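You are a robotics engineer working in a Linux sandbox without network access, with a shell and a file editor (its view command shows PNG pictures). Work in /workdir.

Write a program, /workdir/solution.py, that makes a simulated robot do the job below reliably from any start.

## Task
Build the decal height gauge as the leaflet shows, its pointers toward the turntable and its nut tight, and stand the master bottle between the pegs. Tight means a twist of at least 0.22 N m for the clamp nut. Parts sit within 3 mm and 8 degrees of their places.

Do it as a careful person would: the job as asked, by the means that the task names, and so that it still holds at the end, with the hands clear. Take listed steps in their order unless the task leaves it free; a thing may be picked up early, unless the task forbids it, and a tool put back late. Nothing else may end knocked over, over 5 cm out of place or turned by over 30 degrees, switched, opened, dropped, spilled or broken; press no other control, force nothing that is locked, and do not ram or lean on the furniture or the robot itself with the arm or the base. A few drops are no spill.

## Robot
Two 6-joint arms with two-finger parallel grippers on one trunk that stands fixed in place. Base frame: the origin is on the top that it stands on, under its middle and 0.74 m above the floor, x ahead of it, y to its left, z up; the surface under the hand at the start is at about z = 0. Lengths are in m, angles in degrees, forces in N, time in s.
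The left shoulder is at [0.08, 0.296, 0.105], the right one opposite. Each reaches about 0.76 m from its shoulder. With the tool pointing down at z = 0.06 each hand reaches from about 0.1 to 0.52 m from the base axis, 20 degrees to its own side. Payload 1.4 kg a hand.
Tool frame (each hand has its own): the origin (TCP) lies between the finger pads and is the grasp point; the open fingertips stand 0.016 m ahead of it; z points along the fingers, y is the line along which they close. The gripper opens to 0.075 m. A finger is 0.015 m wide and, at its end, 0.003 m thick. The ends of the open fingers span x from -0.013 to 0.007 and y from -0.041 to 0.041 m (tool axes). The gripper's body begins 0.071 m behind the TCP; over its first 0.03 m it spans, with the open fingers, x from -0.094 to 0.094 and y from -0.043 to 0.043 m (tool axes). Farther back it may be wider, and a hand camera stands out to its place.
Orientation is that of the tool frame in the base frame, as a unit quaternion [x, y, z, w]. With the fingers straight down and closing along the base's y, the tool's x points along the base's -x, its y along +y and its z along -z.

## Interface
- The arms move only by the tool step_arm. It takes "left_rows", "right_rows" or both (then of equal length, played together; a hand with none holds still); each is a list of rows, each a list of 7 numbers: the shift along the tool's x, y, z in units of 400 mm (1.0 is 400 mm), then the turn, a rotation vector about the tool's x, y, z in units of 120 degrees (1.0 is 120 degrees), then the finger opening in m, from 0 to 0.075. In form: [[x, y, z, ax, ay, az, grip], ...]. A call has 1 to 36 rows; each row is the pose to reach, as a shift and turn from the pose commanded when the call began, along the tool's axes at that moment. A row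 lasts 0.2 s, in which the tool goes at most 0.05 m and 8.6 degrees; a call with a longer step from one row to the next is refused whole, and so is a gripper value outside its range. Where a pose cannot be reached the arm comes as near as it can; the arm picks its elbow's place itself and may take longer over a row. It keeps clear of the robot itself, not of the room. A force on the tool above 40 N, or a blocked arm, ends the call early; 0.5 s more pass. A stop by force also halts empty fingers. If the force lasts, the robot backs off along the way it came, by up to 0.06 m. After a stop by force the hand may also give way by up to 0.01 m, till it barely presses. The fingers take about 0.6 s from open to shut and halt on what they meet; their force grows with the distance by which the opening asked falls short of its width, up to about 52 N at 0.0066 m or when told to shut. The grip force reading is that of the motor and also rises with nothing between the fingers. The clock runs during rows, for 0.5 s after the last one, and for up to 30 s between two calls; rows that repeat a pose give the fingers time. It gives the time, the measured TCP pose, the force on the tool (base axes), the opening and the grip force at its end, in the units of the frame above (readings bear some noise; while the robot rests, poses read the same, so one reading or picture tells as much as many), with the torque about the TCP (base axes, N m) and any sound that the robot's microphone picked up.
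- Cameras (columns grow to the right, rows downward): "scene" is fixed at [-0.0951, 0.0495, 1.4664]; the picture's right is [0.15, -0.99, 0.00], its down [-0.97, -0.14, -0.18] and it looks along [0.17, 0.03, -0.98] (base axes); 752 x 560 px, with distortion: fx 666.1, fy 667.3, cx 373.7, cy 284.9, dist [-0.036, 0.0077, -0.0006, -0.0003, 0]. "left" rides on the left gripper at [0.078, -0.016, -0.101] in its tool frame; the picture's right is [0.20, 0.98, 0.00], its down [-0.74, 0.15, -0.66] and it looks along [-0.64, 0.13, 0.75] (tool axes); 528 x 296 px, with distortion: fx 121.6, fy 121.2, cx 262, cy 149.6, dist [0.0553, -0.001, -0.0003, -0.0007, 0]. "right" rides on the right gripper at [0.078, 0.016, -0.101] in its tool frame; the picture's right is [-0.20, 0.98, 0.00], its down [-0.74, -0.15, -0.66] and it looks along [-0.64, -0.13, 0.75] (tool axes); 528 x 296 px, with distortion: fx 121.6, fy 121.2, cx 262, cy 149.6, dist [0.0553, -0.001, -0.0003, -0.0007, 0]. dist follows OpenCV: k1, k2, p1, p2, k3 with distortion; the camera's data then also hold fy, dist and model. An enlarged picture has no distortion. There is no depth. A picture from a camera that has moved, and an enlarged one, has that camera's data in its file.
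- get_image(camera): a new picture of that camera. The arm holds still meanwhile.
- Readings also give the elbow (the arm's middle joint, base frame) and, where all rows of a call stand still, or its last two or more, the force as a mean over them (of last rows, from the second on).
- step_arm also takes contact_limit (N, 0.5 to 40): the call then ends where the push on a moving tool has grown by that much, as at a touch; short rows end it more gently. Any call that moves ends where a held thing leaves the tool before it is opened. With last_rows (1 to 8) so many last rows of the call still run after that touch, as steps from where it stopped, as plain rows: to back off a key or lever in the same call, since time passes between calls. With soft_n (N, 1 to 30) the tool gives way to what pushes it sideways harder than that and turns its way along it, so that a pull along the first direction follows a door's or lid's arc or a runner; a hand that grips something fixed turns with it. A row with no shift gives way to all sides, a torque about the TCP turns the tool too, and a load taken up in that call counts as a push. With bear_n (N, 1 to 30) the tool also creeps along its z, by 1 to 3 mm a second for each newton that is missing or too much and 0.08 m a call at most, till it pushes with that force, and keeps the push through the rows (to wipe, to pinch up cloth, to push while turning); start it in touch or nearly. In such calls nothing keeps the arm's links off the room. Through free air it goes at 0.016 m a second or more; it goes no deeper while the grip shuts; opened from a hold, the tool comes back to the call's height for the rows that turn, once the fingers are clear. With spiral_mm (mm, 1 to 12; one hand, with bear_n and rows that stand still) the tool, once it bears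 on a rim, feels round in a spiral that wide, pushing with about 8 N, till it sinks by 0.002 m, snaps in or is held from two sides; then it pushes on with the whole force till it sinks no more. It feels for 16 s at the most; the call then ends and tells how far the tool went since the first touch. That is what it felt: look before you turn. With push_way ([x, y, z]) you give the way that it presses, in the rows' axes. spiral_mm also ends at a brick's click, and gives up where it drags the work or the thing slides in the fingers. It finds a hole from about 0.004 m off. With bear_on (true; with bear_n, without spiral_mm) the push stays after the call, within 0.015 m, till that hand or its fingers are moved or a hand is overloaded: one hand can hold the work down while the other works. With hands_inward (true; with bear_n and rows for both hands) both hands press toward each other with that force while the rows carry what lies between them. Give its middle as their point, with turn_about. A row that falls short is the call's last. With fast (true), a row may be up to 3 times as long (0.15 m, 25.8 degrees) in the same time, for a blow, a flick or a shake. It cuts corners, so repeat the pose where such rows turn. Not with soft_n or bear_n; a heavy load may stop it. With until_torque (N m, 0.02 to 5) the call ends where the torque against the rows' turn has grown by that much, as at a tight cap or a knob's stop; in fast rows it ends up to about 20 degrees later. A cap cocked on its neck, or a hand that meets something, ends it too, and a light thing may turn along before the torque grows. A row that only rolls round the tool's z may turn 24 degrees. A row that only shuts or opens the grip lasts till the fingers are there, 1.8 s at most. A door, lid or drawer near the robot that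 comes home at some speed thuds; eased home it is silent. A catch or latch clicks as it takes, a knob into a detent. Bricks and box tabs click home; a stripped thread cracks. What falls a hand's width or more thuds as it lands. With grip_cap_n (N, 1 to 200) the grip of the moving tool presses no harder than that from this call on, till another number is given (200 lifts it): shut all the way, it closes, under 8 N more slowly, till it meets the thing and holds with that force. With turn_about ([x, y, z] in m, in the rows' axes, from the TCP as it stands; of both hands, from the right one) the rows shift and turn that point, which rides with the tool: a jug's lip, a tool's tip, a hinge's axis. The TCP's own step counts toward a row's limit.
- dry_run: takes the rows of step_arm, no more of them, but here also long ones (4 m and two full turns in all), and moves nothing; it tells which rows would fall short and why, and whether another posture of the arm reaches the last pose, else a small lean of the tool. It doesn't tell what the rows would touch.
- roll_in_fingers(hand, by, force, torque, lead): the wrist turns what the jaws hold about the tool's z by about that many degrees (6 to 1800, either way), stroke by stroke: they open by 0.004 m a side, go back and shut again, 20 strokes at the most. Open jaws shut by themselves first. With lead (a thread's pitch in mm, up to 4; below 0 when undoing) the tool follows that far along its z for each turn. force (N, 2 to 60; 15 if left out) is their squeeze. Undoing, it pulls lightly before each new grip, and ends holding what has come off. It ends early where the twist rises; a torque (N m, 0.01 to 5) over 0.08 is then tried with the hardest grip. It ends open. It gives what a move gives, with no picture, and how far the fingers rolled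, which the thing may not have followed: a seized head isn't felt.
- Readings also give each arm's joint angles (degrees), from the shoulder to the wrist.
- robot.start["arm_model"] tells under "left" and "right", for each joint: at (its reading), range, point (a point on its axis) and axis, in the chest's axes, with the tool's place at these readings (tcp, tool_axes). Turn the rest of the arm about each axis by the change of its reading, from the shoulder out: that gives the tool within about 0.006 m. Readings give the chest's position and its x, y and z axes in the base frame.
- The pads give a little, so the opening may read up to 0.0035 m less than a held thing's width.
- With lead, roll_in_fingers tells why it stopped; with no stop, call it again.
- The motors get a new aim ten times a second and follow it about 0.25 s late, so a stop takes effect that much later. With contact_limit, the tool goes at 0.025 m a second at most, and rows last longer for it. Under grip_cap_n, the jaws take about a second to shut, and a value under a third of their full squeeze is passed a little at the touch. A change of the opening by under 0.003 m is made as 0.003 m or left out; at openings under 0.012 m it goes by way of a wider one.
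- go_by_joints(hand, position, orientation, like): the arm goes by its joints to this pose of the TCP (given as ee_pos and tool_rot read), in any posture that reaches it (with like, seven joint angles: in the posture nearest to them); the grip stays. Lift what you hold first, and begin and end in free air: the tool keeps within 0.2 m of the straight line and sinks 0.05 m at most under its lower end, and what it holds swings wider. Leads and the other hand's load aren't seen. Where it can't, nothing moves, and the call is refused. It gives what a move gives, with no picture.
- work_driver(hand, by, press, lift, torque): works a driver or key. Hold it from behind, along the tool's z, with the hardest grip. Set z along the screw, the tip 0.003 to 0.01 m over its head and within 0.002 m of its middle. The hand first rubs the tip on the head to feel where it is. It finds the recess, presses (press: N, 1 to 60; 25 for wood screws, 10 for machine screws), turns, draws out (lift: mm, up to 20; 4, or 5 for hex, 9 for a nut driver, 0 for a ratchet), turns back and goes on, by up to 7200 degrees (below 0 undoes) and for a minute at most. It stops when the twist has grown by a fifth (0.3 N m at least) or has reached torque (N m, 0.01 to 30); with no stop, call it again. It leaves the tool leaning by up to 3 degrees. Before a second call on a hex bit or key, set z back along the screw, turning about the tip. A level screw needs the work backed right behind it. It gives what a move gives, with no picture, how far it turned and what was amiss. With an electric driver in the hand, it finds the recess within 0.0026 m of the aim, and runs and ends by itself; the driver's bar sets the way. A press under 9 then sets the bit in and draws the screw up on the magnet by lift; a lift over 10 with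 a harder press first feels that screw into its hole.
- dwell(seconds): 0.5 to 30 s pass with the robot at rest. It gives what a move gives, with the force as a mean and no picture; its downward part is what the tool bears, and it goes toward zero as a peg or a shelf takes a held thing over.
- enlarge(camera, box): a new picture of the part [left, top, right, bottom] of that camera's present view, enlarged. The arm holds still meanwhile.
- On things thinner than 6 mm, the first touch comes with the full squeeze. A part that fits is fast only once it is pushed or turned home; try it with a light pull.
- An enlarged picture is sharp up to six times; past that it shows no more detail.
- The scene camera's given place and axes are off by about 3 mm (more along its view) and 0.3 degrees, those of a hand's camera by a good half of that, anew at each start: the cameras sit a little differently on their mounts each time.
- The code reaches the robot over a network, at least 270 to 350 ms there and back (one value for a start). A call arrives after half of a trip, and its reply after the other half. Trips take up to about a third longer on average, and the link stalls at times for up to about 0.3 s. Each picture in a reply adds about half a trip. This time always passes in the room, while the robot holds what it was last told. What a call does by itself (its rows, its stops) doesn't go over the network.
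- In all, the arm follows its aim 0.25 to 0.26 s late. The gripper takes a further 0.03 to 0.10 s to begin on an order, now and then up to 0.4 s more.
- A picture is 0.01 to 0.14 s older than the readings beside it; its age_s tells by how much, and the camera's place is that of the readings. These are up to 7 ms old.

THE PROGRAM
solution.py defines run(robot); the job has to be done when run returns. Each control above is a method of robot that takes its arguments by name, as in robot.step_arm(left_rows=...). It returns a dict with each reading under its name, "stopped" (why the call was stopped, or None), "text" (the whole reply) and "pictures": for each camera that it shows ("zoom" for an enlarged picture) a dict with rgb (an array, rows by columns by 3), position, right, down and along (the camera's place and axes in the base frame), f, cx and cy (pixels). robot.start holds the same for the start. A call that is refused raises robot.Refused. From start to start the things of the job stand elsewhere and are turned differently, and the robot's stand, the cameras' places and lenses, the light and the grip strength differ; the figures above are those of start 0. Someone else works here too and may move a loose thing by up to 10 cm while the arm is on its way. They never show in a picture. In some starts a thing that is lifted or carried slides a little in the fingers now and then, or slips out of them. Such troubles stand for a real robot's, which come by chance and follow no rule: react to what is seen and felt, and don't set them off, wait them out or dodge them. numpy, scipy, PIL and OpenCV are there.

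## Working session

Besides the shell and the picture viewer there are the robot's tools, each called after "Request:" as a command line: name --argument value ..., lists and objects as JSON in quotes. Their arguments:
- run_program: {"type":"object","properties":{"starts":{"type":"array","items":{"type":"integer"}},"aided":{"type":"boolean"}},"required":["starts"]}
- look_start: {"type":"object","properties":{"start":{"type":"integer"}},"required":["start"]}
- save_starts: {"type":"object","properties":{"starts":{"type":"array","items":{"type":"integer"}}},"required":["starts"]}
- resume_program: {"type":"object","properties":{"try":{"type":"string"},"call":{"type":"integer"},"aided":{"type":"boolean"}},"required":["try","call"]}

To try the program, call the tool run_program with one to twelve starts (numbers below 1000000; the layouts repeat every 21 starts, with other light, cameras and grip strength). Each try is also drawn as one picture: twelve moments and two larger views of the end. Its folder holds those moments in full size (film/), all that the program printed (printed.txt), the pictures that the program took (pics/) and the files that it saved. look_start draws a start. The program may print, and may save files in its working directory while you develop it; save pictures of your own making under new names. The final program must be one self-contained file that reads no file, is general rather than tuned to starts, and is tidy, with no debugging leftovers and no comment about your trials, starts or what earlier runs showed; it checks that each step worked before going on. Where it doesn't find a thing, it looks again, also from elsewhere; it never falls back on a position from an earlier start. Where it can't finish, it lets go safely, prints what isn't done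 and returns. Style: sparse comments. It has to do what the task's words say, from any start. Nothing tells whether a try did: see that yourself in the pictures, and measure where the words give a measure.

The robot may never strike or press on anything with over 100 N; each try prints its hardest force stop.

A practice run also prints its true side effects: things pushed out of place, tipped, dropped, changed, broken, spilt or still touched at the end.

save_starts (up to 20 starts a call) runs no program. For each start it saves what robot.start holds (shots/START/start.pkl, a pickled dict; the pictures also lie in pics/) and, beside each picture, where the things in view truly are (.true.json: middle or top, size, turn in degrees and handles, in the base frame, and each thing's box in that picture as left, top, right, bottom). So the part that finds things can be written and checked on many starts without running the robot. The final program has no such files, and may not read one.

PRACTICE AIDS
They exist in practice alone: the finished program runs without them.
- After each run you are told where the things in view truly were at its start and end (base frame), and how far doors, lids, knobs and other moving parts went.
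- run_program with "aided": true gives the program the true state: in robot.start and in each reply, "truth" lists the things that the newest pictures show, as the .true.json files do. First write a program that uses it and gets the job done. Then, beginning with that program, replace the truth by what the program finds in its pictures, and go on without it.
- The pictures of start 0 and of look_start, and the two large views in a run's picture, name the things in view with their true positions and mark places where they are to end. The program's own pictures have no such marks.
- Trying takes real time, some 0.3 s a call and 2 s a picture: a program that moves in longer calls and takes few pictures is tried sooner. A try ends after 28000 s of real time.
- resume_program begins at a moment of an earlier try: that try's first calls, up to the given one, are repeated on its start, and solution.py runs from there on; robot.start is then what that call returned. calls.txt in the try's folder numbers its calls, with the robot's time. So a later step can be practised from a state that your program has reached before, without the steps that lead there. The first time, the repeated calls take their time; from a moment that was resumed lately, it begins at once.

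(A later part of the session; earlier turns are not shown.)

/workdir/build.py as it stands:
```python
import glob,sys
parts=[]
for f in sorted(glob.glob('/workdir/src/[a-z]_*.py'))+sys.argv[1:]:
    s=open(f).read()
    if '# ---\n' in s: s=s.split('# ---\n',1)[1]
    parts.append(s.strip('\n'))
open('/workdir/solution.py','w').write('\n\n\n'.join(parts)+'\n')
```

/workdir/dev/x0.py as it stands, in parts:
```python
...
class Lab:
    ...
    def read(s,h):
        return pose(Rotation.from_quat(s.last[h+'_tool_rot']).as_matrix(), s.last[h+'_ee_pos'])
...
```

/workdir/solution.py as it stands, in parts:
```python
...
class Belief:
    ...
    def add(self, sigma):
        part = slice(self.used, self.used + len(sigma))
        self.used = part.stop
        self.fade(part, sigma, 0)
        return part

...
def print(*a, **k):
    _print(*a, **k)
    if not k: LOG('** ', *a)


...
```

Request:
resume_program --try "049_start2055" --call 339 --aided true

```text
start 2055: the program ran to its end; ended at 1812 s after 353 calls; force stops 0; side effects: none; picture: runs/050_start2055/film.png
truly, at the start (base frame, m): bronze bush middle [0.034, -0.076, 0.011], turned 30.0 degrees; thrust bearing middle [0.208, 0.092, 0.006], turned 36.0 degrees; turntable cross middle [-0.193, 0.019, 0.007], turned 153.0 degrees; centring peg middle [-0.016, 0.2, 0.017], turned -45.0 degrees; centring peg middle [0.016, 0.168, 0.017], turned -45.0 degrees; centring peg middle [0.048, 0.136, 0.017], turned -45.0 degrees; centring peg middle [0.08, 0.104, 0.017], turned -45.0 degrees; square column middle [0.429, -0.116, 0.103], turned 111.0 degrees; yellow spacer middle [0.225, -0.338, 0.008], turned -159.0 degrees; yellow pointer middle [0.349, -0.304, 0.006], turned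 -116.0 degrees; green spacer middle [0.55, -0.246, 0.014], turned -19.0 degrees; green pointer middle [0.506, -0.345, 0.006], turned 158.0 degrees; orange spacer middle [0.363, -0.481, 0.023], turned -118.0 degrees; orange pointer middle [0.315, -0.229, 0.006], turned -142.0 degrees; purple spacer middle [0.182, -0.312, 0.01], turned -65.0 degrees; purple pointer middle [0.408, -0.334, 0.006], turned 43.0 degrees
truly, at the end (base frame, m): turntable cross middle [0.159, -0.095, 0.03], turned -134.0 degrees; centring peg middle [0.16, -0.138, 0.039], turned -119.0 degrees; centring peg middle [0.117, -0.096, 0.039], turned 149.0 degrees; centring peg middle [0.202, -0.094, 0.039], turned -46.0 degrees; square column middle [0.235, -0.172, 0.116], turned 136.0 degrees; yellow pointer middle [0.217, -0.155, 0.059], turned -42.0 degrees; green spacer middle [0.236, -0.172, 0.079], turned 26.0 degrees; green pointer middle [0.218, -0.155, 0.099], turned -44.0 degrees; orange spacer middle [0.236, -0.172, 0.128], turned -38.0 degrees; orange pointer middle [0.218, -0.154, 0.156], turned -45.0 degrees; purple spacer middle [0.236, -0.172, 0.172], turned 83.0 degrees; purple pointer middle [0.219, -0.154, 0.188], turned -48.0 degrees; thick washer middle [0.235, -0.171, 0.198], turned -85.0 degrees; master bottle middle [0.161, -0.095, 0.141], turned 41.0 degrees; clamp nut middle [0.235, -0.172, 0.213], turned -49.0 degrees; gauge leaflet middle [0.517, 0.011, 0.133], turned -47.0 degrees
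nut tightened; the motors read 0.52 N m
DONE
```

```bash
cd /workdir; rm -f resume.txt; grep -n -E "\*\*|!!|==" runs/050_start2055/log.txt | head -60; sed -n 1,70p runs/050_start2055/log.txt | cut -c1-220
```

```text
1: 339  811.9 == green pointer
46: 387  949.3 == orange spacer
70: 410 1011.1 == orange pointer
112: 453 1130.5 == purple spacer
155: 496 1258.6 == purple pointer
199: 540 1380.7 == washer
221: 561 1436.4 == nut
244: 583 1491.7 == clamp
297: 661 1742.3   !! step_arm stopped in row 14 (right hand): the torque grew by the amount asked; the commanded pose is now the measured one []
302: 668 1753.2 **  nut tightened; the motors read 0.52 N m
303: 668 1753.2 == bottle
326: 691 1805.3 **  DONE
 339  811.9 == green pointer
 340  811.9     see scene z2.8   0.1s
 341  811.9     see scene z2.7 plate 0.85/0.3  0.1s
 341  811.9   planned in 1.5s
 341  811.9  pick green pointer right grip 0 tilt 10 slant 0 cost 6.4 short 0 relay
 343  819.8   travel right [-5.8 29.4 -6.  50.7 -3.4 21.9] 0.0s
 344  819.8     see right z1.9 green pointer 0.77/1.0 e=[ 1.3 -0.1 -0.2]y-0.5t0 fing [0.79, 0.79] 0.2s
 345  819.8     see right z3.1 green pointer 0.80/1.0 e=[ 1.3 -0.1 -0.2]y-0.5t0 fing [0.88, 0.81] 0.0s
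 346  825.6    glide err [-0.7  1.2 -1.4] 0.2 pay 0.0 droop [ 0.   0.2  0.3 -0.  -0.   0. ] F [0.6, -0.5, -0.1]
 347  825.6     see right z3.2 green pointer 0.73/1.0 e=[ 1.3 -0.1 -0.2]y-0.5t0 fing [0.75, 0.88] 0.1s
 348  829.6    glide err [-0.2  1.   1.1] 0.1 pay 0.0 droop [ 0.   0.2  0.3 -0.  -0.   0. ] F [-1.0, 0.1, -1.1]
 349  833.7    glide err [-1.   0.8 -0.2] 0.2 pay 0.0 droop [ 0.1  0.2  0.3 -0.  -0.   0. ] F [-0.1, 0.3, -0.6]
 350  835.1   held gap 29.0 off [-1.3  0.   0.2] [ 0.  -0.1  0. ]
 351  839.6    glide err [0.8 0.6 1.3] 0.3 pay 0.2 droop [ 0.1  0.2  0.3 -0.  -0.   0. ] F [-0.8, 0.4, -0.7]
 353  852.0   travel right [ 68.   18.6  10.1  49.2   7.2 -45.2] 0.9s
 354  852.0     see right z1.7 plate 0.48/0.1; green pointer 0.72/0.9 e=[4.6 2.2 1.2]y-0.3t1  0.5s
 355  857.4    glide err [-0.3  0.2  0.5] 0.2 pay 0.2 droop [ 0.1  0.1  0.3 -0.  -0.1 -0. ] F [-0.3, 1.3, -0.3]
 356  857.4     see right z3.1 plate 0.83/0.1; green pointer 0.63/0.9 e=[3.5 2.8 0.6]y-0.9t1  0.1s
 357  861.3   sink to -1.0: from [0.  0.1 4.6] [-0.1  0.   0.1] got [-0.2 -0.6 -0. ] [-0.1 -0.  -0.1] True F [-1.3, -1.4, -0.2]
 359  862.7     see right z2.7 plate 0.83/0.1; green pointer 0.73/1.0 e=[ 4.2  2.1 -0. ]y-1.0t0 fing [0.71, 0.84] 0.4s
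 361  865.7     see scene z2.9 plate 0.74/0.4  0.1s
 362  865.7     see scene z2.7 plate 0.77/0.3  0.1s
 362  865.7   planned in 0.2s
 364  883.9   travel right [-76.8  28.6 -21.1  53.9  -0.3   5.4] 1.5s
 364  883.9  pick green pointer left grip 1 tilt 47 slant 0 cost 3.4 short 27 
 366  891.9   travel left [-59.3 -13.8  57.2   1.9   1.7  -3.6] 0.5s
 367  891.9     see left z1.7 plate 0.80/0.6; green pointer 0.74/1.0 e=[ 4.2  2.  -0.1]y-1.0t0 fing [0.87, 0.72] 0.7s
 368  891.9     see left z2.8 plate 0.60/0.4; green pointer 0.83/1.0 e=[ 4.2  2.  -0. ]y-0.9t0 fing [0.93, 0.84] 0.6s
 369  898.6    glide err [ 0.4 -0.1  1.2] 0.3 pay 0.0 droop [-0.   0.1  0.2 -0.   0.   0. ] F [0.4, 0.4, -0.3]
 370  903.1    glide err [-0.3 -0.5  0. ] 0.2 pay 0.0 droop [-0.   0.1  0.2 -0.   0.   0. ] F [-0.1, 0.6, 0.0]
 371  903.1     see left z3.3 plate 0.67/0.3; green pointer 0.81/1.0 e=[ 4.2  2.  -0.1]y-0.9t0 fing [0.92, 0.8] 0.2s
 372  907.4    glide err [-0.5  0.3 -0.8] 0.4 pay 0.0 droop [-0.   0.1  0.2 -0.   0.   0. ] F [0.6, -0.7, -0.1]
 373  908.9   held gap 29.0 off [-0.9  0.  -0.2] [ 0.  -0.4  0. ]
 374  913.3    glide err [-0.3 -1.4  0.6] 0.2 pay 0.2 droop [-0.   0.2  0.2 -0.1  0.  -0.1] F [0.3, -0.7, -0.4]
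 375  918.7   travel left [-73.8  27.5 -41.8  62.5  20.4 -22.8] 0.4s
 376  918.7     see left z1.5 column 0.83/0.4 e=[ 2.7  2.2 -0.1]y3.5t0; green pointer 0.74/0.9 e=[ 2.1  0.8 -0. ]y0.0t0  0.4s
 377  924.2    glide err [ 0.5  0.5 -0.8] 0.3 pay 0.2 droop [-0.   0.2  0.2 -0.  -0.  -0.1] F [-1.5, 4.3, -4.5]
 378  924.2     see left z3.0 column 0.83/0.2 e=[2.6 2.1 0. ]y1.2t0; green pointer 0.75/0.9 e=[ 2.7  1.5 -0.4]y-0.7t0  0.2s
 379  928.9    glide err [-0.2  0.2  2.2] 0.3 pay 0.2 droop [-0.   0.2  0.1 -0.  -0.  -0.1] F [1.7, 0.2, -1.4]
 380  928.9     see left z3.0 column 0.85/0.2 e=[2.6 2.1 0. ]y0.5t0; green pointer 0.76/0.9 e=[2.2 1.2 0.2]y-0.8t0  0.1s
 381  933.0   sink to 120.0: from [  0.4  -0.2 132.2] [0.  0.3 0.7] got [ -0.2  -0.3 120. ] [-0.1 -0.2  0. ] True F [-0.3, -2.8, 1.8]
 382  937.0   sink to 93.0: from [ -0.2  -0.3 120. ] [-0.1 -0.2  0. ] got [-0.3 -0.7 90.1] [-0.3 -0.5  0.1] True F [-0.5, 2.1, -1.7]
 383  942.5   sink to 26.5: from [-0.3 -0.7 90.1] [-0.3 -0.5  0.1] got [ 0.3 -0.4 25.4] [-0.  -0.1 -0.1] True F [-0.9, 2.3, -1.8]
 385  944.0     see left z2.7 plate 0.90/0.1; green pointer 0.83/0.9 e=[ 1.6  1.9 -0.1]y-0.8t0 fing [0.95, 0.83] 0.6s
 387  949.3     see left z2.0 green pointer 0.89/0.1 e=[ 1.7  1.6 -0.3]y-0.1t0 fing [0.97, 0.92] 0.5s
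 387  949.3 == orange spacer
 388  949.3     see scene z2.7 plate 0.82/0.2  0.1s
 389  949.3     see scene z2.7 plate 0.81/0.4  0.2s
 389  949.3   planned in 0.3s
 390  956.5   travel left [-14.6 -16.6 -15.6  83.7   2.6  -4.3] 0.0s
 390  956.5  pick orange spacer right grip 0 tilt 35 slant 0 cost 1.0 short 13 
 391  960.4   travel right [-34.5  -8.8  36.3  21.6   1.3   2.7] 0.1s
 392  960.4     see right z1.7 orange spacer 0.86/1.0 e=[-0.5  0.7 -0.1]t0 fing [0.82, 0.68] 0.1s
 393  960.4     see right z3.7 orange spacer 0.89/1.0 e=[-0.5  0.7 -0.1]t0 fing [0.94, 0.84] 0.0s
 394  965.6    glide err [-0.1 -2.1  1.4] 0.3 pay 0.0 droop [ 0.1  0.1  0.2  0.  -0.1 -0. ] F [-0.4, -0.5, -1.0]
 395  970.7    glide err [-0.3 -0.7  0.2] 0.2 pay 0.0 droop [ 0.   0.1  0.2  0.  -0.1 -0. ] F [-1.8, 0.6, 0.0]
 396  970.7     see right z4.3 orange spacer 0.89/1.0 e=[-0.6  0.7 -0.1]t0 fing [0.89, 0.74] 0.1s
 397  974.7    glide err [-0.8 -0.6 -0.4] 0.4 pay 0.0 droop [ 0.   0.1  0.2  0.  -0.1 -0. ] F [-0.3, -1.2, 0.4]
 398  976.2   held gap 24.9 off [-0.5 -0.  -0.1] [-0.  -0.2 -0. ]
 399  981.0    glide err [ 0.7 -0.2  1. ] 0.3 pay 0.2 droop [ 0.   0.1  0.2 -0.  -0.1 -0. ] F [0.8, 0.5, 0.4]
 400  985.8   travel right [ 38.4 -26.4   0.2  76.    2.    2.6] 0.1s
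 401  985.8     see right z1.6 plate 0.91/0.1; column 0.75/0.5 e=[ 2.5  2.2 -0.1]y-0.8t0; orange spacer 0.74/0.9 e=[1.5 1.9 0.4]t0  0.6s
 402  991.3    glide err [-0.  -0.2  0.5] 0.2 pay 0.2 droop [-0.   0.1  0.1  0.  -0.  -0. ] F [0.1, -0.4, -1.1]
 403  991.3     see right z4.2 column 0.80/0.2 e=[ 2.5  2.1 -0. ]y-0.8t0; orange spacer 0.89/0.4 e=[2.5 2.5 0.1]t1  0.2s
 404  995.4   sink to 108.0: from [  0.2   0.1 118.2] [ 0.2 -0.1 -0.1] got [ -0.3   0.  107.2] [ 0.2 -0.1 -0.1] True F [-0.6, 0.2, -1.3]
 405  999.5   sink to 81.0: from [ -0.3   0.  107.2] [ 0.2 -0.1 -0.1] got [-0.6  0.1 81.2] [-0.1  0.2  0.1] True F [0.0, -0.4, -0.1]
 406 1005.0   sink to 13.1: from [-0.6  0.1 81.2] [-0.1  0.2  0.1] got [-0.4 -0.  12.7] [ 0.   0.  -0.2] True F [0.5, 1.1, -0.8]
 408 1006.5     see right z3.7 plate 0.88/0.0; orange spacer 0.86/0.9 e=[ 1.9  2.3 -0.2]t0 fing [0.84, 0.89] 0.2s
 410 1011.1     see right z3.4 plate 0.88/0.1; orange spacer 0.88/0.8 e=[ 1.7  1.8 -0.2]t0  0.2s
 410 1011.1 == orange pointer
```

View /workdir/runs/050_start2055/film.png

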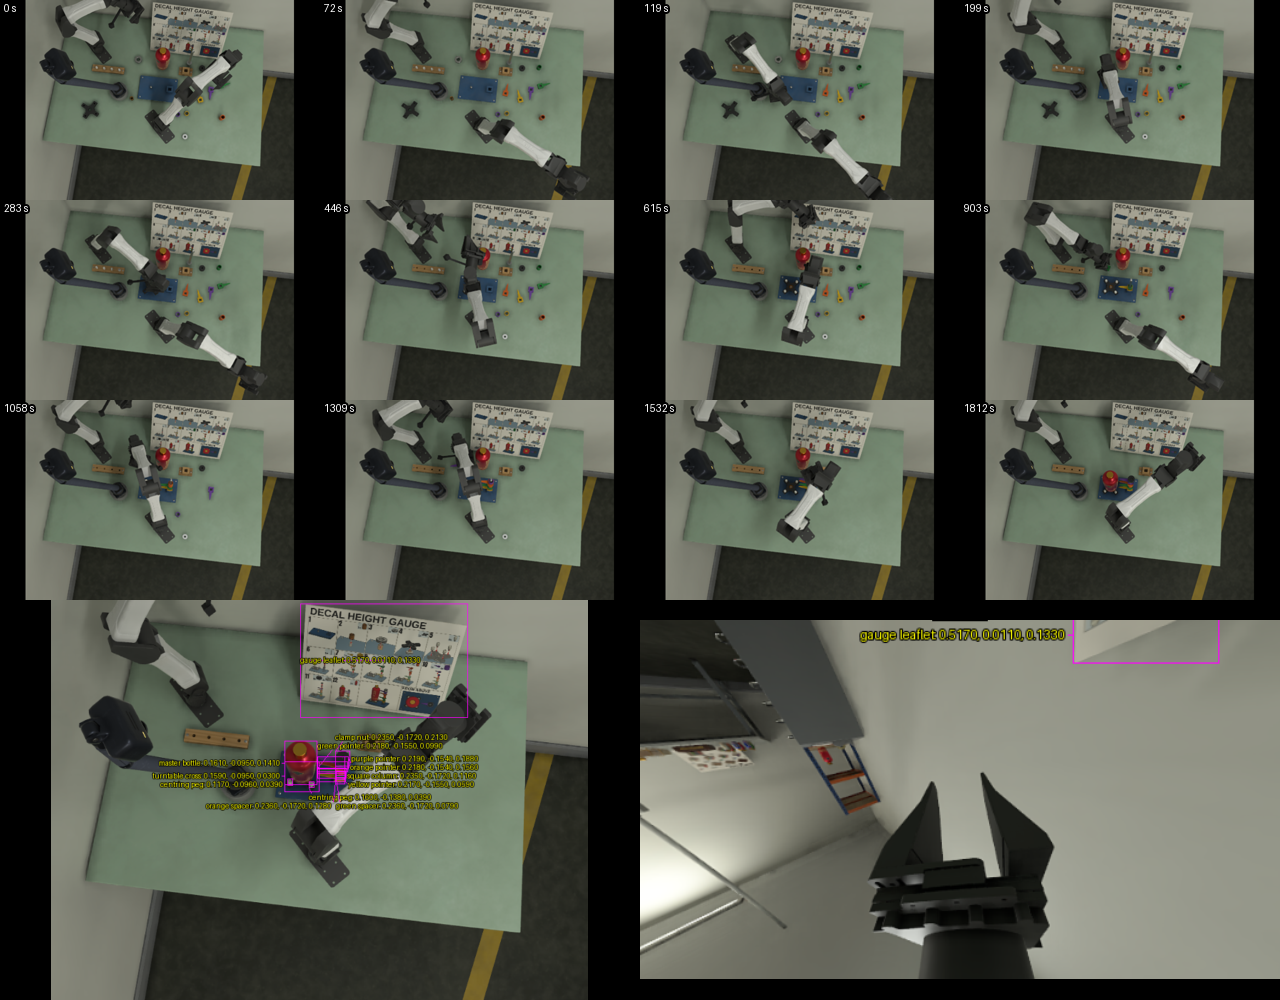

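```bash
cd /workdir; cp -r src /tmp/src_050; python build.py; python -m pyflakes solution.py 2>&1 | head; wc solution.py; grep -n "#" solution.py | head -60; awk 'length>130' solution.py | wc -l; python - <<'E'
import ast,re
s=open('/workdir/solution.py').read()
t=ast.parse(s)
names=set()
for n in ast.walk(t):
    if isinstance(n,(ast.FunctionDef,ast.ClassDef)): names.add(n.name)
    if isinstance(n,ast.Assign):
        for x in n.targets:
            for y in ast.walk(x):
                if isinstance(y,ast.Name): names.add(y.id)
                if isinstance(y,ast.Attribute): names.add(y.attr)
for n in sorted(names):
    if len(re.findall(r'\b'+re.escape(n)+r'\b',s))<2: print('once:',n)
E
```

```text
python3.13: No module named pyflakes
  2510  16392 131130 solution.py
23:# Geometry. Most of it takes single values and stacks of them alike.
101:# The arms' kinematics.
149:# Shapes, in mm. A part's origin is on its axis, at its foot.
314:# Cuts through a finger, in the tool's frame: z, from x, to x, inner y, outer y.
330:# Pictures, and fitting shapes to what they show. Here a shape's pose T is given in the camera's frame.
362:        apart = norm(centres) > radii + 0.02  # A camera looks out of what it is mounted on.
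380:# Hue (degrees, or None for a grey), least and most saturation, least and most shade; all against the bench top.
672:# What is believed about the robot and the things. One Kalman filter holds small corrections to all of it.
673:# Each locate() gives a pose in the base frame and the matrix that turns the corrections into its motion.
737:        self.refuted, self.witness = [], None  # Where it proved an illusion; the one place from which it was dimly seen.
738:        self.trace = None  # Where it was lost.
886:BENCH = np.array([(-0.6, -0.44), (0.61, 0.37)])  # Its top, seen from the plate that is screwed to it.
1163:PAD = np.array([-0.002, 0, 0.008])  # Where the pads hold a part, in the tool's frame.
1164:# The robot keeps clear of itself by rough shapes: balls under a forearm and about a hand, and boxes for a hand.
1395:                       # At a straight elbow, or with the wrist over the shoulder, the robot may change its posture.
1499:# Choosing how to take a part. A stance gives the tool in the part's frame, how far short of its station it must let
1500:# go, how far it rises from there, and the slant at which it comes to a part that the closing jaws will turn.
1507:SPARE = 0.005  # Between an open finger and its part.
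1925:STUD_TOP, SQUARE_TOP = 0.206, 0.179  # Above the column's foot.
1926:THREAD = 0.007  # Where the nut meets the thread, above its home.
2161:                # It is on the square, and binds only because the fingers hold it askew.
2378:TWIST = 0.42  # N m beyond the joints' friction; well over what counts as tight.
2459:        # Tightening drags the column and its pointers to the end of their play; this brings them back.
10
once: EX
once: run
```

```bash
cd /workdir; cat src/i_job.py src/k_nut.py
```

```text
from h_plan import *
# ---
LARGEST_FIRST = ['plate', 'leaflet', 'bottle', 'rack', 'holder', *STACK[1::2], *STACK[::2], 'bush', 'cross', 'nut',
                 'bearing', 'washer', 'column', *PEGS]


class Explorer(Sight):
    """Moves the arms about to see things."""

    def __init__(self, robot):
        super().__init__(robot, Arm)
        self.arms[0].other, self.arms[1].other = self.arms[::-1]

    def missing(self):
        return [self.things[name] for name in LARGEST_FIRST if not self.things[name].known]

    def doubtful(self):
        return [thing for thing in self.known() if thing.witness is not None]

    def room(self, arm):
        """An arm's room; whatever has not been found for sure may stand anywhere."""
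        unsure = self.missing() + self.doubtful()
        return Room(self, arm, max((thing.kind.height for thing in unsure if thing.name != 'holder'), default=0))

    def travel(self, arm, angles, grip=None):
        gap = arm.gap if grip is None else max(arm.gap, grip)
        corners = self.room(arm).path(arm.angles, angles, gap) if arm.leeway(angles) > -DEG else None
        if corners is None:
            raise Trouble(f'no free way for the {arm.hand} arm')
        legs = [np.linspace(a, b, 25) for a, b in zip(corners, corners[1:])]
        if not arm.follow(legs, grip):
            way = np.vstack(legs)
            off = norm(way - arm.angles)
            if off.min() < 25 * DEG and (arm.holds or not arm.load):
                arm.follow([np.vstack([arm.angles, way[off.argmin()::-1]])])
            raise Trouble(f'the {arm.hand} arm was stopped on its way')
        if not arm.sure:
            arm.take_aim()

    def raise_hand(self, arm, height):
        """Takes a hand straight up, leaning it only as far as its wrist needs to."""
        T, side, lean, path = links(arm.aim)[5], turns(2, arm.aim[0])[:, 1], 0.0, [arm.aim]
        for z in np.linspace(T[2, 3], max(T[2, 3], height - arm.origin[2, 3]), 11)[1:]:
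            while lean < 1.5:
                q = solve_joints(pose(rot(-lean * side) @ T[:3, :3], (*T[:2, 3], z)))
                if q[3] < max(84 * DEG, arm.aim[3] + 1e-3):
                    path.append(q)
                    break
                lean += 0.5 * DEG
        arm.play(paced(np.array(path), 0.7))
        arm.take_aim()

    def bench_cells(self):
        cells = apply(self.plate.pose, ground(BENCH.mean(0), (BENCH[1] - BENCH[0]) / 2 - 0.015, 0.03, 0.015).reshape(-1, 3))
        reach = np.array([norm(cells - arm.origin[:3, 3]) for arm in self.arms]).min(0)
        cells = cells[(reach < 0.75) & (reach > 0.11) & (norm(cells) > 0.06)]
        for thing in self.known():
            if thing.name in ('leaflet', 'bottle'):
                cells = cells[clearance(cells, thing.pose, thing.kind.solids) > 0.005]
        return cells

    def in_sight(self, view, points):
        X = apply(inv(view.camera.pose), points)
        seen = view.shows(X) & (norm(X) < 1.7 * MM * view.f * (1 if view.camera is self.scene else 0.9))
        screens = self.screens(view)
        screens.radii = screens.radii + 0.012
        seen[seen] = ~screens.hide(X[seen])
        return seen

    def viewpoint(self, room, points, hand_worth, busy=None):
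        """Free postures that leave most of the points open to the scene camera, or show them to the hand's."""
        arm, eye = room.arm, self.scene.pose[:3, 3]
        tries = self.dice.uniform(*np.array([(-110, -28, -45, 15, -35, -100), (110, 30, 30, 82, 35, 100)]) * DEG, (1000, 6))
        if not hand_worth:
            tries[:, 4:] = 0
        tries = tries[room.gaps(tries, OPEN, None, True) > 0.028]
        if busy is not None and len(tries):
            apart = np.minimum(room.apart(arm.root.pose @ links(tries), busy), 0.08)
            tries = tries[apart > apart.max() - 0.008]
        tries = tries[:120]
        frames = arm.root.pose @ links(tries)
        X, big = points - eye, arm.radii > 0.018
        fixed = Screens([(thing.kind.shape, shift(*-eye) @ thing.pose) for thing in self.known() if thing.kind.height > 0.1],
                        room.balls[:, :3] - eye, room.balls[:, 3])
        clear, worth = ~fixed.hide(X), []
        for F, balls, angles in zip(frames, arm.balls(frames), tries):
            gain = 1.0 * (clear & ~Screens.crossed(X, balls[big] - eye, arm.radii[big] + 0.02).any(1))
            Y = apply(inv(F[5] @ arm.camera.local), points)
            behind_hand = (np.abs(Y[:, 0]) < 0.7 * Y[:, 2]) & (Y[:, 1] > 0)
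            shown = (np.abs(Y[:, :2]) < Y[:, 2:] * [1.4, 0.85]).all(1) & (norm(Y) < 0.5) & ~behind_hand
            crowding = max(0.0, 0.3 - F[5, 1, 3] * arm.side) + max(0.0, 0.25 - norm(F[5, :3, 3] - self.plate.middle))
            worth.append(np.maximum(gain, hand_worth * shown).mean() - 0.02 * abs(angles[0]) - crowding * (not hand_worth))
        return tries[np.argsort(worth)[::-1][:4]]

    def go_to_any(self, arm, postures):
        for angles in postures:
            try:
                self.travel(arm, angles)
                return True
            except Trouble:
                continue
        return False

    def inspect(self, camera, lying):
        view = self.panorama(camera)
        self.track_all(view)
        if self.plate.known and not self.things['bush'].placed and self.way_round(view, self.plate.pose) < 0:
            self.plate.rest = self.plate.rest @ spin(math.pi)
        if camera.bench is None:
            self.learn_bench(view)
        for thing in map(self.things.get, LARGEST_FIRST if camera.bench is not None else ()):
            like_paper = thing.kind.colour in ('white', 'steel', 'mirror') and not self.things['leaflet'].known
            if not thing.known and not like_paper and (self.plate.known or thing is self.plate):
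                if 0 < self.find(view, thing, lying) < (0.65 if stands(thing.pose) else 0.75) and thing.name in ORDER:
                    thing.witness = camera.pose[:3, 3]
        return view

    def get_ready(self):
        """Finds the plate, and with it the bench, while the hands come up to where nothing stands."""
        self.inspect(self.scene, 0)
        for arm in self.arms:
            if not self.plate.known:
                self.inspect(arm.camera, 0)
            self.raise_hand(arm, 0.31)
        self.inspect(self.scene, 0)
        for swing, roll in itertools.product((0, 35, -35), (100, 0, -100)):
            for arm in self.arms:
                if not self.plate.known:
                    posture = np.array([swing * arm.side, -22, -10, 80, 0, roll * arm.side]) * DEG
                    arm.follow([np.linspace(arm.angles, posture, 20)], contact_limit=12)
                    self.inspect(arm.camera, 0)
            if not self.plate.known:
                self.inspect(self.scene, 0)
        if not self.plate.known:
            raise Defeat('the base plate is nowhere to be seen')

    def calibrate(self):
        """Shows the known things to each hand's camera, as the arms stand some degrees off their readings."""
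        for turn in range(2):
            for arm in self.arms:
                points = [thing.middle for thing in self.known()] + list(apply(self.plate.pose, self.plate.kind.shape.skin[::16]))
                self.go_to_any(arm, self.viewpoint(self.room(arm), np.array(points), 10.0))
                self.inspect(arm.camera, 0)
                self.park(arm)

    def survey(self, wanted):
        """Looks from ever new places until the wanted things are found and all doubtful ones were seen from two."""
        cells = self.bench_cells()
        unseen = np.ones(len(cells), bool)
        for turn in range(8):
            found = all(thing.known for thing in wanted)
            if found and (turn > 3 or not self.doubtful()):
                break
            if unseen.mean() < 0.02:
                unseen[:] = True
            for thing in self.missing() if turn == 4 else ():
                thing.refuted = []
            points = np.array([thing.middle for thing in self.doubtful()]) if found else cells[unseen]
            for thing in wanted if turn in (2, 3) else ():
                if not thing.known and thing.trace is not None:
                    points = cells[np.argsort(norm(cells - thing.trace))[:len(cells) * (turn - 1) // 12]]
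            for arm in self.arms:
                self.go_to_any(arm, self.viewpoint(self.room(arm), points, 2.0 if found or turn > 1 else 0.5))
            for camera in (self.scene, *(arm.camera for arm in self.arms)):
                if self.missing() or self.doubtful():
                    view = self.inspect(camera, 0.62 if turn < 1 else 0.52)
                    unseen &= ~self.in_sight(view, cells) | (turn > 1 and camera is self.scene)
        for thing in self.doubtful():
            thing.witness = None

    def park(self, arm, postures=()):
        """Takes an arm out of the scene camera's way and out of that of the other arm in these postures."""
        room, other = self.room(arm), arm.other
        busy = np.vstack([np.column_stack(other.hull(other.root.pose @ links(angles)))
                          for angles in (other.angles, *postures) if np.isfinite(angles).all()])
        clear = min(room.gaps(arm.angles[None], OPEN, None, True)[0], room.apart(arm.frames[None], busy)[0] - 0.02) > 0.02
        if arm.parked and clear:
            return
        points = [thing.middle + [0, 0, 0.03] for thing in self.known() if thing.name in ORDER and not thing.placed]
        points += list(apply(self.plate.pose, [(x, 0, z) for x in (-0.07, 0.04) for z in (0.04, 0.1, 0.16, 0.22)]))
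        arm.parked = self.go_to_any(arm, self.viewpoint(room, np.array(points), 0, busy))
        if len(postures) and not (arm.parked or clear):
            raise Trouble(f'the {arm.hand} arm cannot get out of the way')

    def glance(self, camera, point, radius):
        """A picture of all within the radius of a point."""
        X = apply(inv(camera.pose), point)
        zoom = camera.size[1] / camera.focal[1] / 2 * max(X[2], 0) ** 2 / norm(X) / radius
        return self.photo(camera, camera.box(point, np.clip(zoom, 1.25, 6)))

    def look(self, arm, focus, point, radius):
        view = self.glance(arm.camera, point, radius)
        if not arm.load:
            self.track_fingers(view, arm)
        return self.track_all(view, focus)

    def look_for(self, thing, near):
        """Searches about a place for a thing that is not where it was."""
        thing.known, thing.trace = False, np.array([*near[:2], 0.02])
        hands = [arm.camera for arm in self.arms]
        for camera, reach in [*zip(hands, (0.03, 0.03)), *zip((self.scene, *hands), (0.14, 0.14, 0.14))]:
            X = apply(inv(camera.pose), thing.trace)
            if camera is self.scene or norm(X) < min(0.17 + 2 * reach, 1.6 * X[2]):
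                view = self.glance(camera, thing.trace, reach - 0.01 + thing.kind.shape.radius)
                self.track_all(view)
                if camera.bench is None:
                    self.learn_bench(view)
                if camera.bench is not None and self.find(view, thing, 0.6, near[:2], reach):
                    return

    def catch_up(self):
        """Finds the things again that the last pictures have missed; tells whether any had moved."""
        missed = [(thing, thing.middle) for thing in self.known() if thing.misses]
        for thing, place in missed:
            self.look_for(thing, place)
        return any(not thing.known or norm(thing.middle - place) > 0.008 for thing, place in missed)
from j_build import *
# ---
TWIST = 0.42  # N m beyond the joints' friction; well over what counts as tight.
NUT_GAP = 0.052


class Fitter(Builder):
    """Screws the nut down. The wrist cannot stand upright that high, so the whole hand swings about the stud."""

    def widest_swing(self, nut):
        """The arm, its grasp and the turns about the stud, clockwise, of the longest free stroke."""
        yaws, swings = np.arange(360, -360, -6) * DEG, []
        for arm in self.arms:
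            room = Room(self, arm, alone=True)
            for (hold, tilt), tool in grasps(nut.kind, np.eye(4)).items():
                angles = arm.solve(self.home.at(0.01) @ spin(yaws) @ tool)
                free = (arm.leeway(angles) > 5 * DEG) & (np.abs(angles[:, 4]) < 60 * DEG) & (0 < tilt < 55 * DEG)
                if free.any():
                    free[free] = room.gaps(angles[free], NUT_GAP, None, True) > 0.003
                steps = np.flatnonzero(free)
                stroke = max(np.split(steps, np.flatnonzero(np.diff(steps) > 1) + 1), key=len)
                if len(stroke) > 7:
                    swings.append((len(stroke) - 15 * norm(nut.middle - arm.origin[:3, 3]) - 3 * tilt, arm, tool, yaws[stroke]))
        if not swings:
            raise Trouble('no hand can turn the nut')
        return max(swings, key=lambda swing: swing[0])[1:]

    @staticmethod
    def twist_on(arm):
        """The clockwise torque about the stud that the motors read."""
        force, torque = (np.array(arm.reply[arm.hand + key]) for key in ('_force', '_ft_torque'))
        return torque[2] - np.cross(arm.pose[:3, :3] @ PAD, force)[2]

    def tighten(self):
        nut, heights, idle = self.things['nut'], [], []
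        arm, tool, yaws = self.widest_swing(nut)

        def poses(yaw, above=0.0):
            return self.home.at(self.home.height_of(nut.pose) + above) @ spin(yaw) @ tool @ inv(arm.fingers.local)

        def turned():
            return middle + wrap(yaw_of(inv(self.home.at(0) @ spin(middle)) @ arm.fingers.pose @ inv(tool)))

        def swing(to, grip, press=0.0, **options):
            shares = np.linspace(0, 1, int(abs(to - turned()) / (6.2 * DEG)) + 2)
            return arm.sweep(arm.solve(poses(turned() + (to - turned()) * shares, -press * shares)), grip, **options)

        def measure():
            nut.loosen(spread((0.1, 0.1, 0.7), (0.3, 0.3, 0)))
            if self.look(arm, [nut], nut.middle - [0, 0, 0.005], 0.03)[0]:
                heights.append(self.home.height_of(nut.pose))

        def inch_on():
            """Turns on in small steps; True once the twist is reached."""
            friction = np.clip(np.median(idle), 0.08, 0.25) if idle else 0.15
            for yaw in np.arange(turned() - 4 * DEG, yaws[-1], -4 * DEG):
                arm.play(arm.aims_for(arm.solve(poses(np.full(2, yaw)))))
                if self.twist_on(arm) > friction + TWIST:
                    return True
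            return False

        middle, arm.span = yaws.mean(), nut.kind.grips[0].width
        self.park(arm.other, arm.solve(poses(yaws[::3], 0.02)))
        self.travel(arm, arm.solve(poses(middle, 0.025)), NUT_GAP)
        self.look(arm, [nut], nut.middle, 0.05)
        arm.exit = poses(middle, 0.025)
        arm.glide(poses(middle))
        for stroke in range(20 + int(4 * math.pi * THREAD / 0.00125 / np.ptp(yaws))):
            swing(yaws[0], NUT_GAP)
            measure()
            stalled = len(heights) > 3 and heights[-4] - heights[-1] < 0.3 * MM
            free = swing(yaws[-1], 0.0, 0.005 if stalled else 0.002, until_torque=0.25)
            if not arm.holds:
                raise Trouble('the fingers missed the nut')
            if free:
                idle.append(self.twist_on(arm))
            elif inch_on():
                if self.home.height_of(nut.pose) < 1.5 * MM:
                    break
                swing(yaws[0], 0.0)
        else:
            raise Trouble('the nut does not come tight')
        twist = self.twist_on(arm)
        # Tightening drags the column and its pointers to the end of their play; this brings them back.
        swing(turned() + 3.5 * DEG, 0.0)
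        arm.set_grip(NUT_GAP)
        swing(middle, NUT_GAP)
        self.leave(arm)
        self.tight = True
        print(f'nut tightened; the motors read {twist:.2f} N m')

    def clamp(self):
        for attempt in range(3):
            try:
                return self.tighten()
            except Trouble as trouble:
                print(trouble)
                for arm in self.arms:
                    if arm.exit is not None:
                        arm.set_grip(NUT_GAP)
                        self.leave(arm)
        raise Defeat('the nut could not be tightened')

    def build(self):
        if not self.plate.known:
            self.get_ready()
            self.calibrate()
            self.survey([self.things[name] for name in ORDER + ['leaflet']])
        for name in ORDER:
            if name == 'bottle' and not self.tight:
                self.clamp()
            if not self.things[name].placed:
                self.fit_part(self.things[name])

    def stand_back(self):
        for arm in self.arms:
            try:
                self.leave(arm)
                if arm.load:
                    self.put_down(arm)
            except Trouble as trouble:
                print(trouble)
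            if not arm.load and self.plate.known:
                self.park(arm)


def run(robot):
    fitter = Fitter(robot)
    try:
        fitter.build()
    except (Trouble, Defeat, robot.Refused) as trouble:
        print(trouble)
    fitter.stand_back()
    undone = [name for name in ORDER if not fitter.things[name].placed] + ['tightening the nut'] * (not fitter.tight)
    print('not done: ' + ', '.join(undone) if undone else 'done')
```

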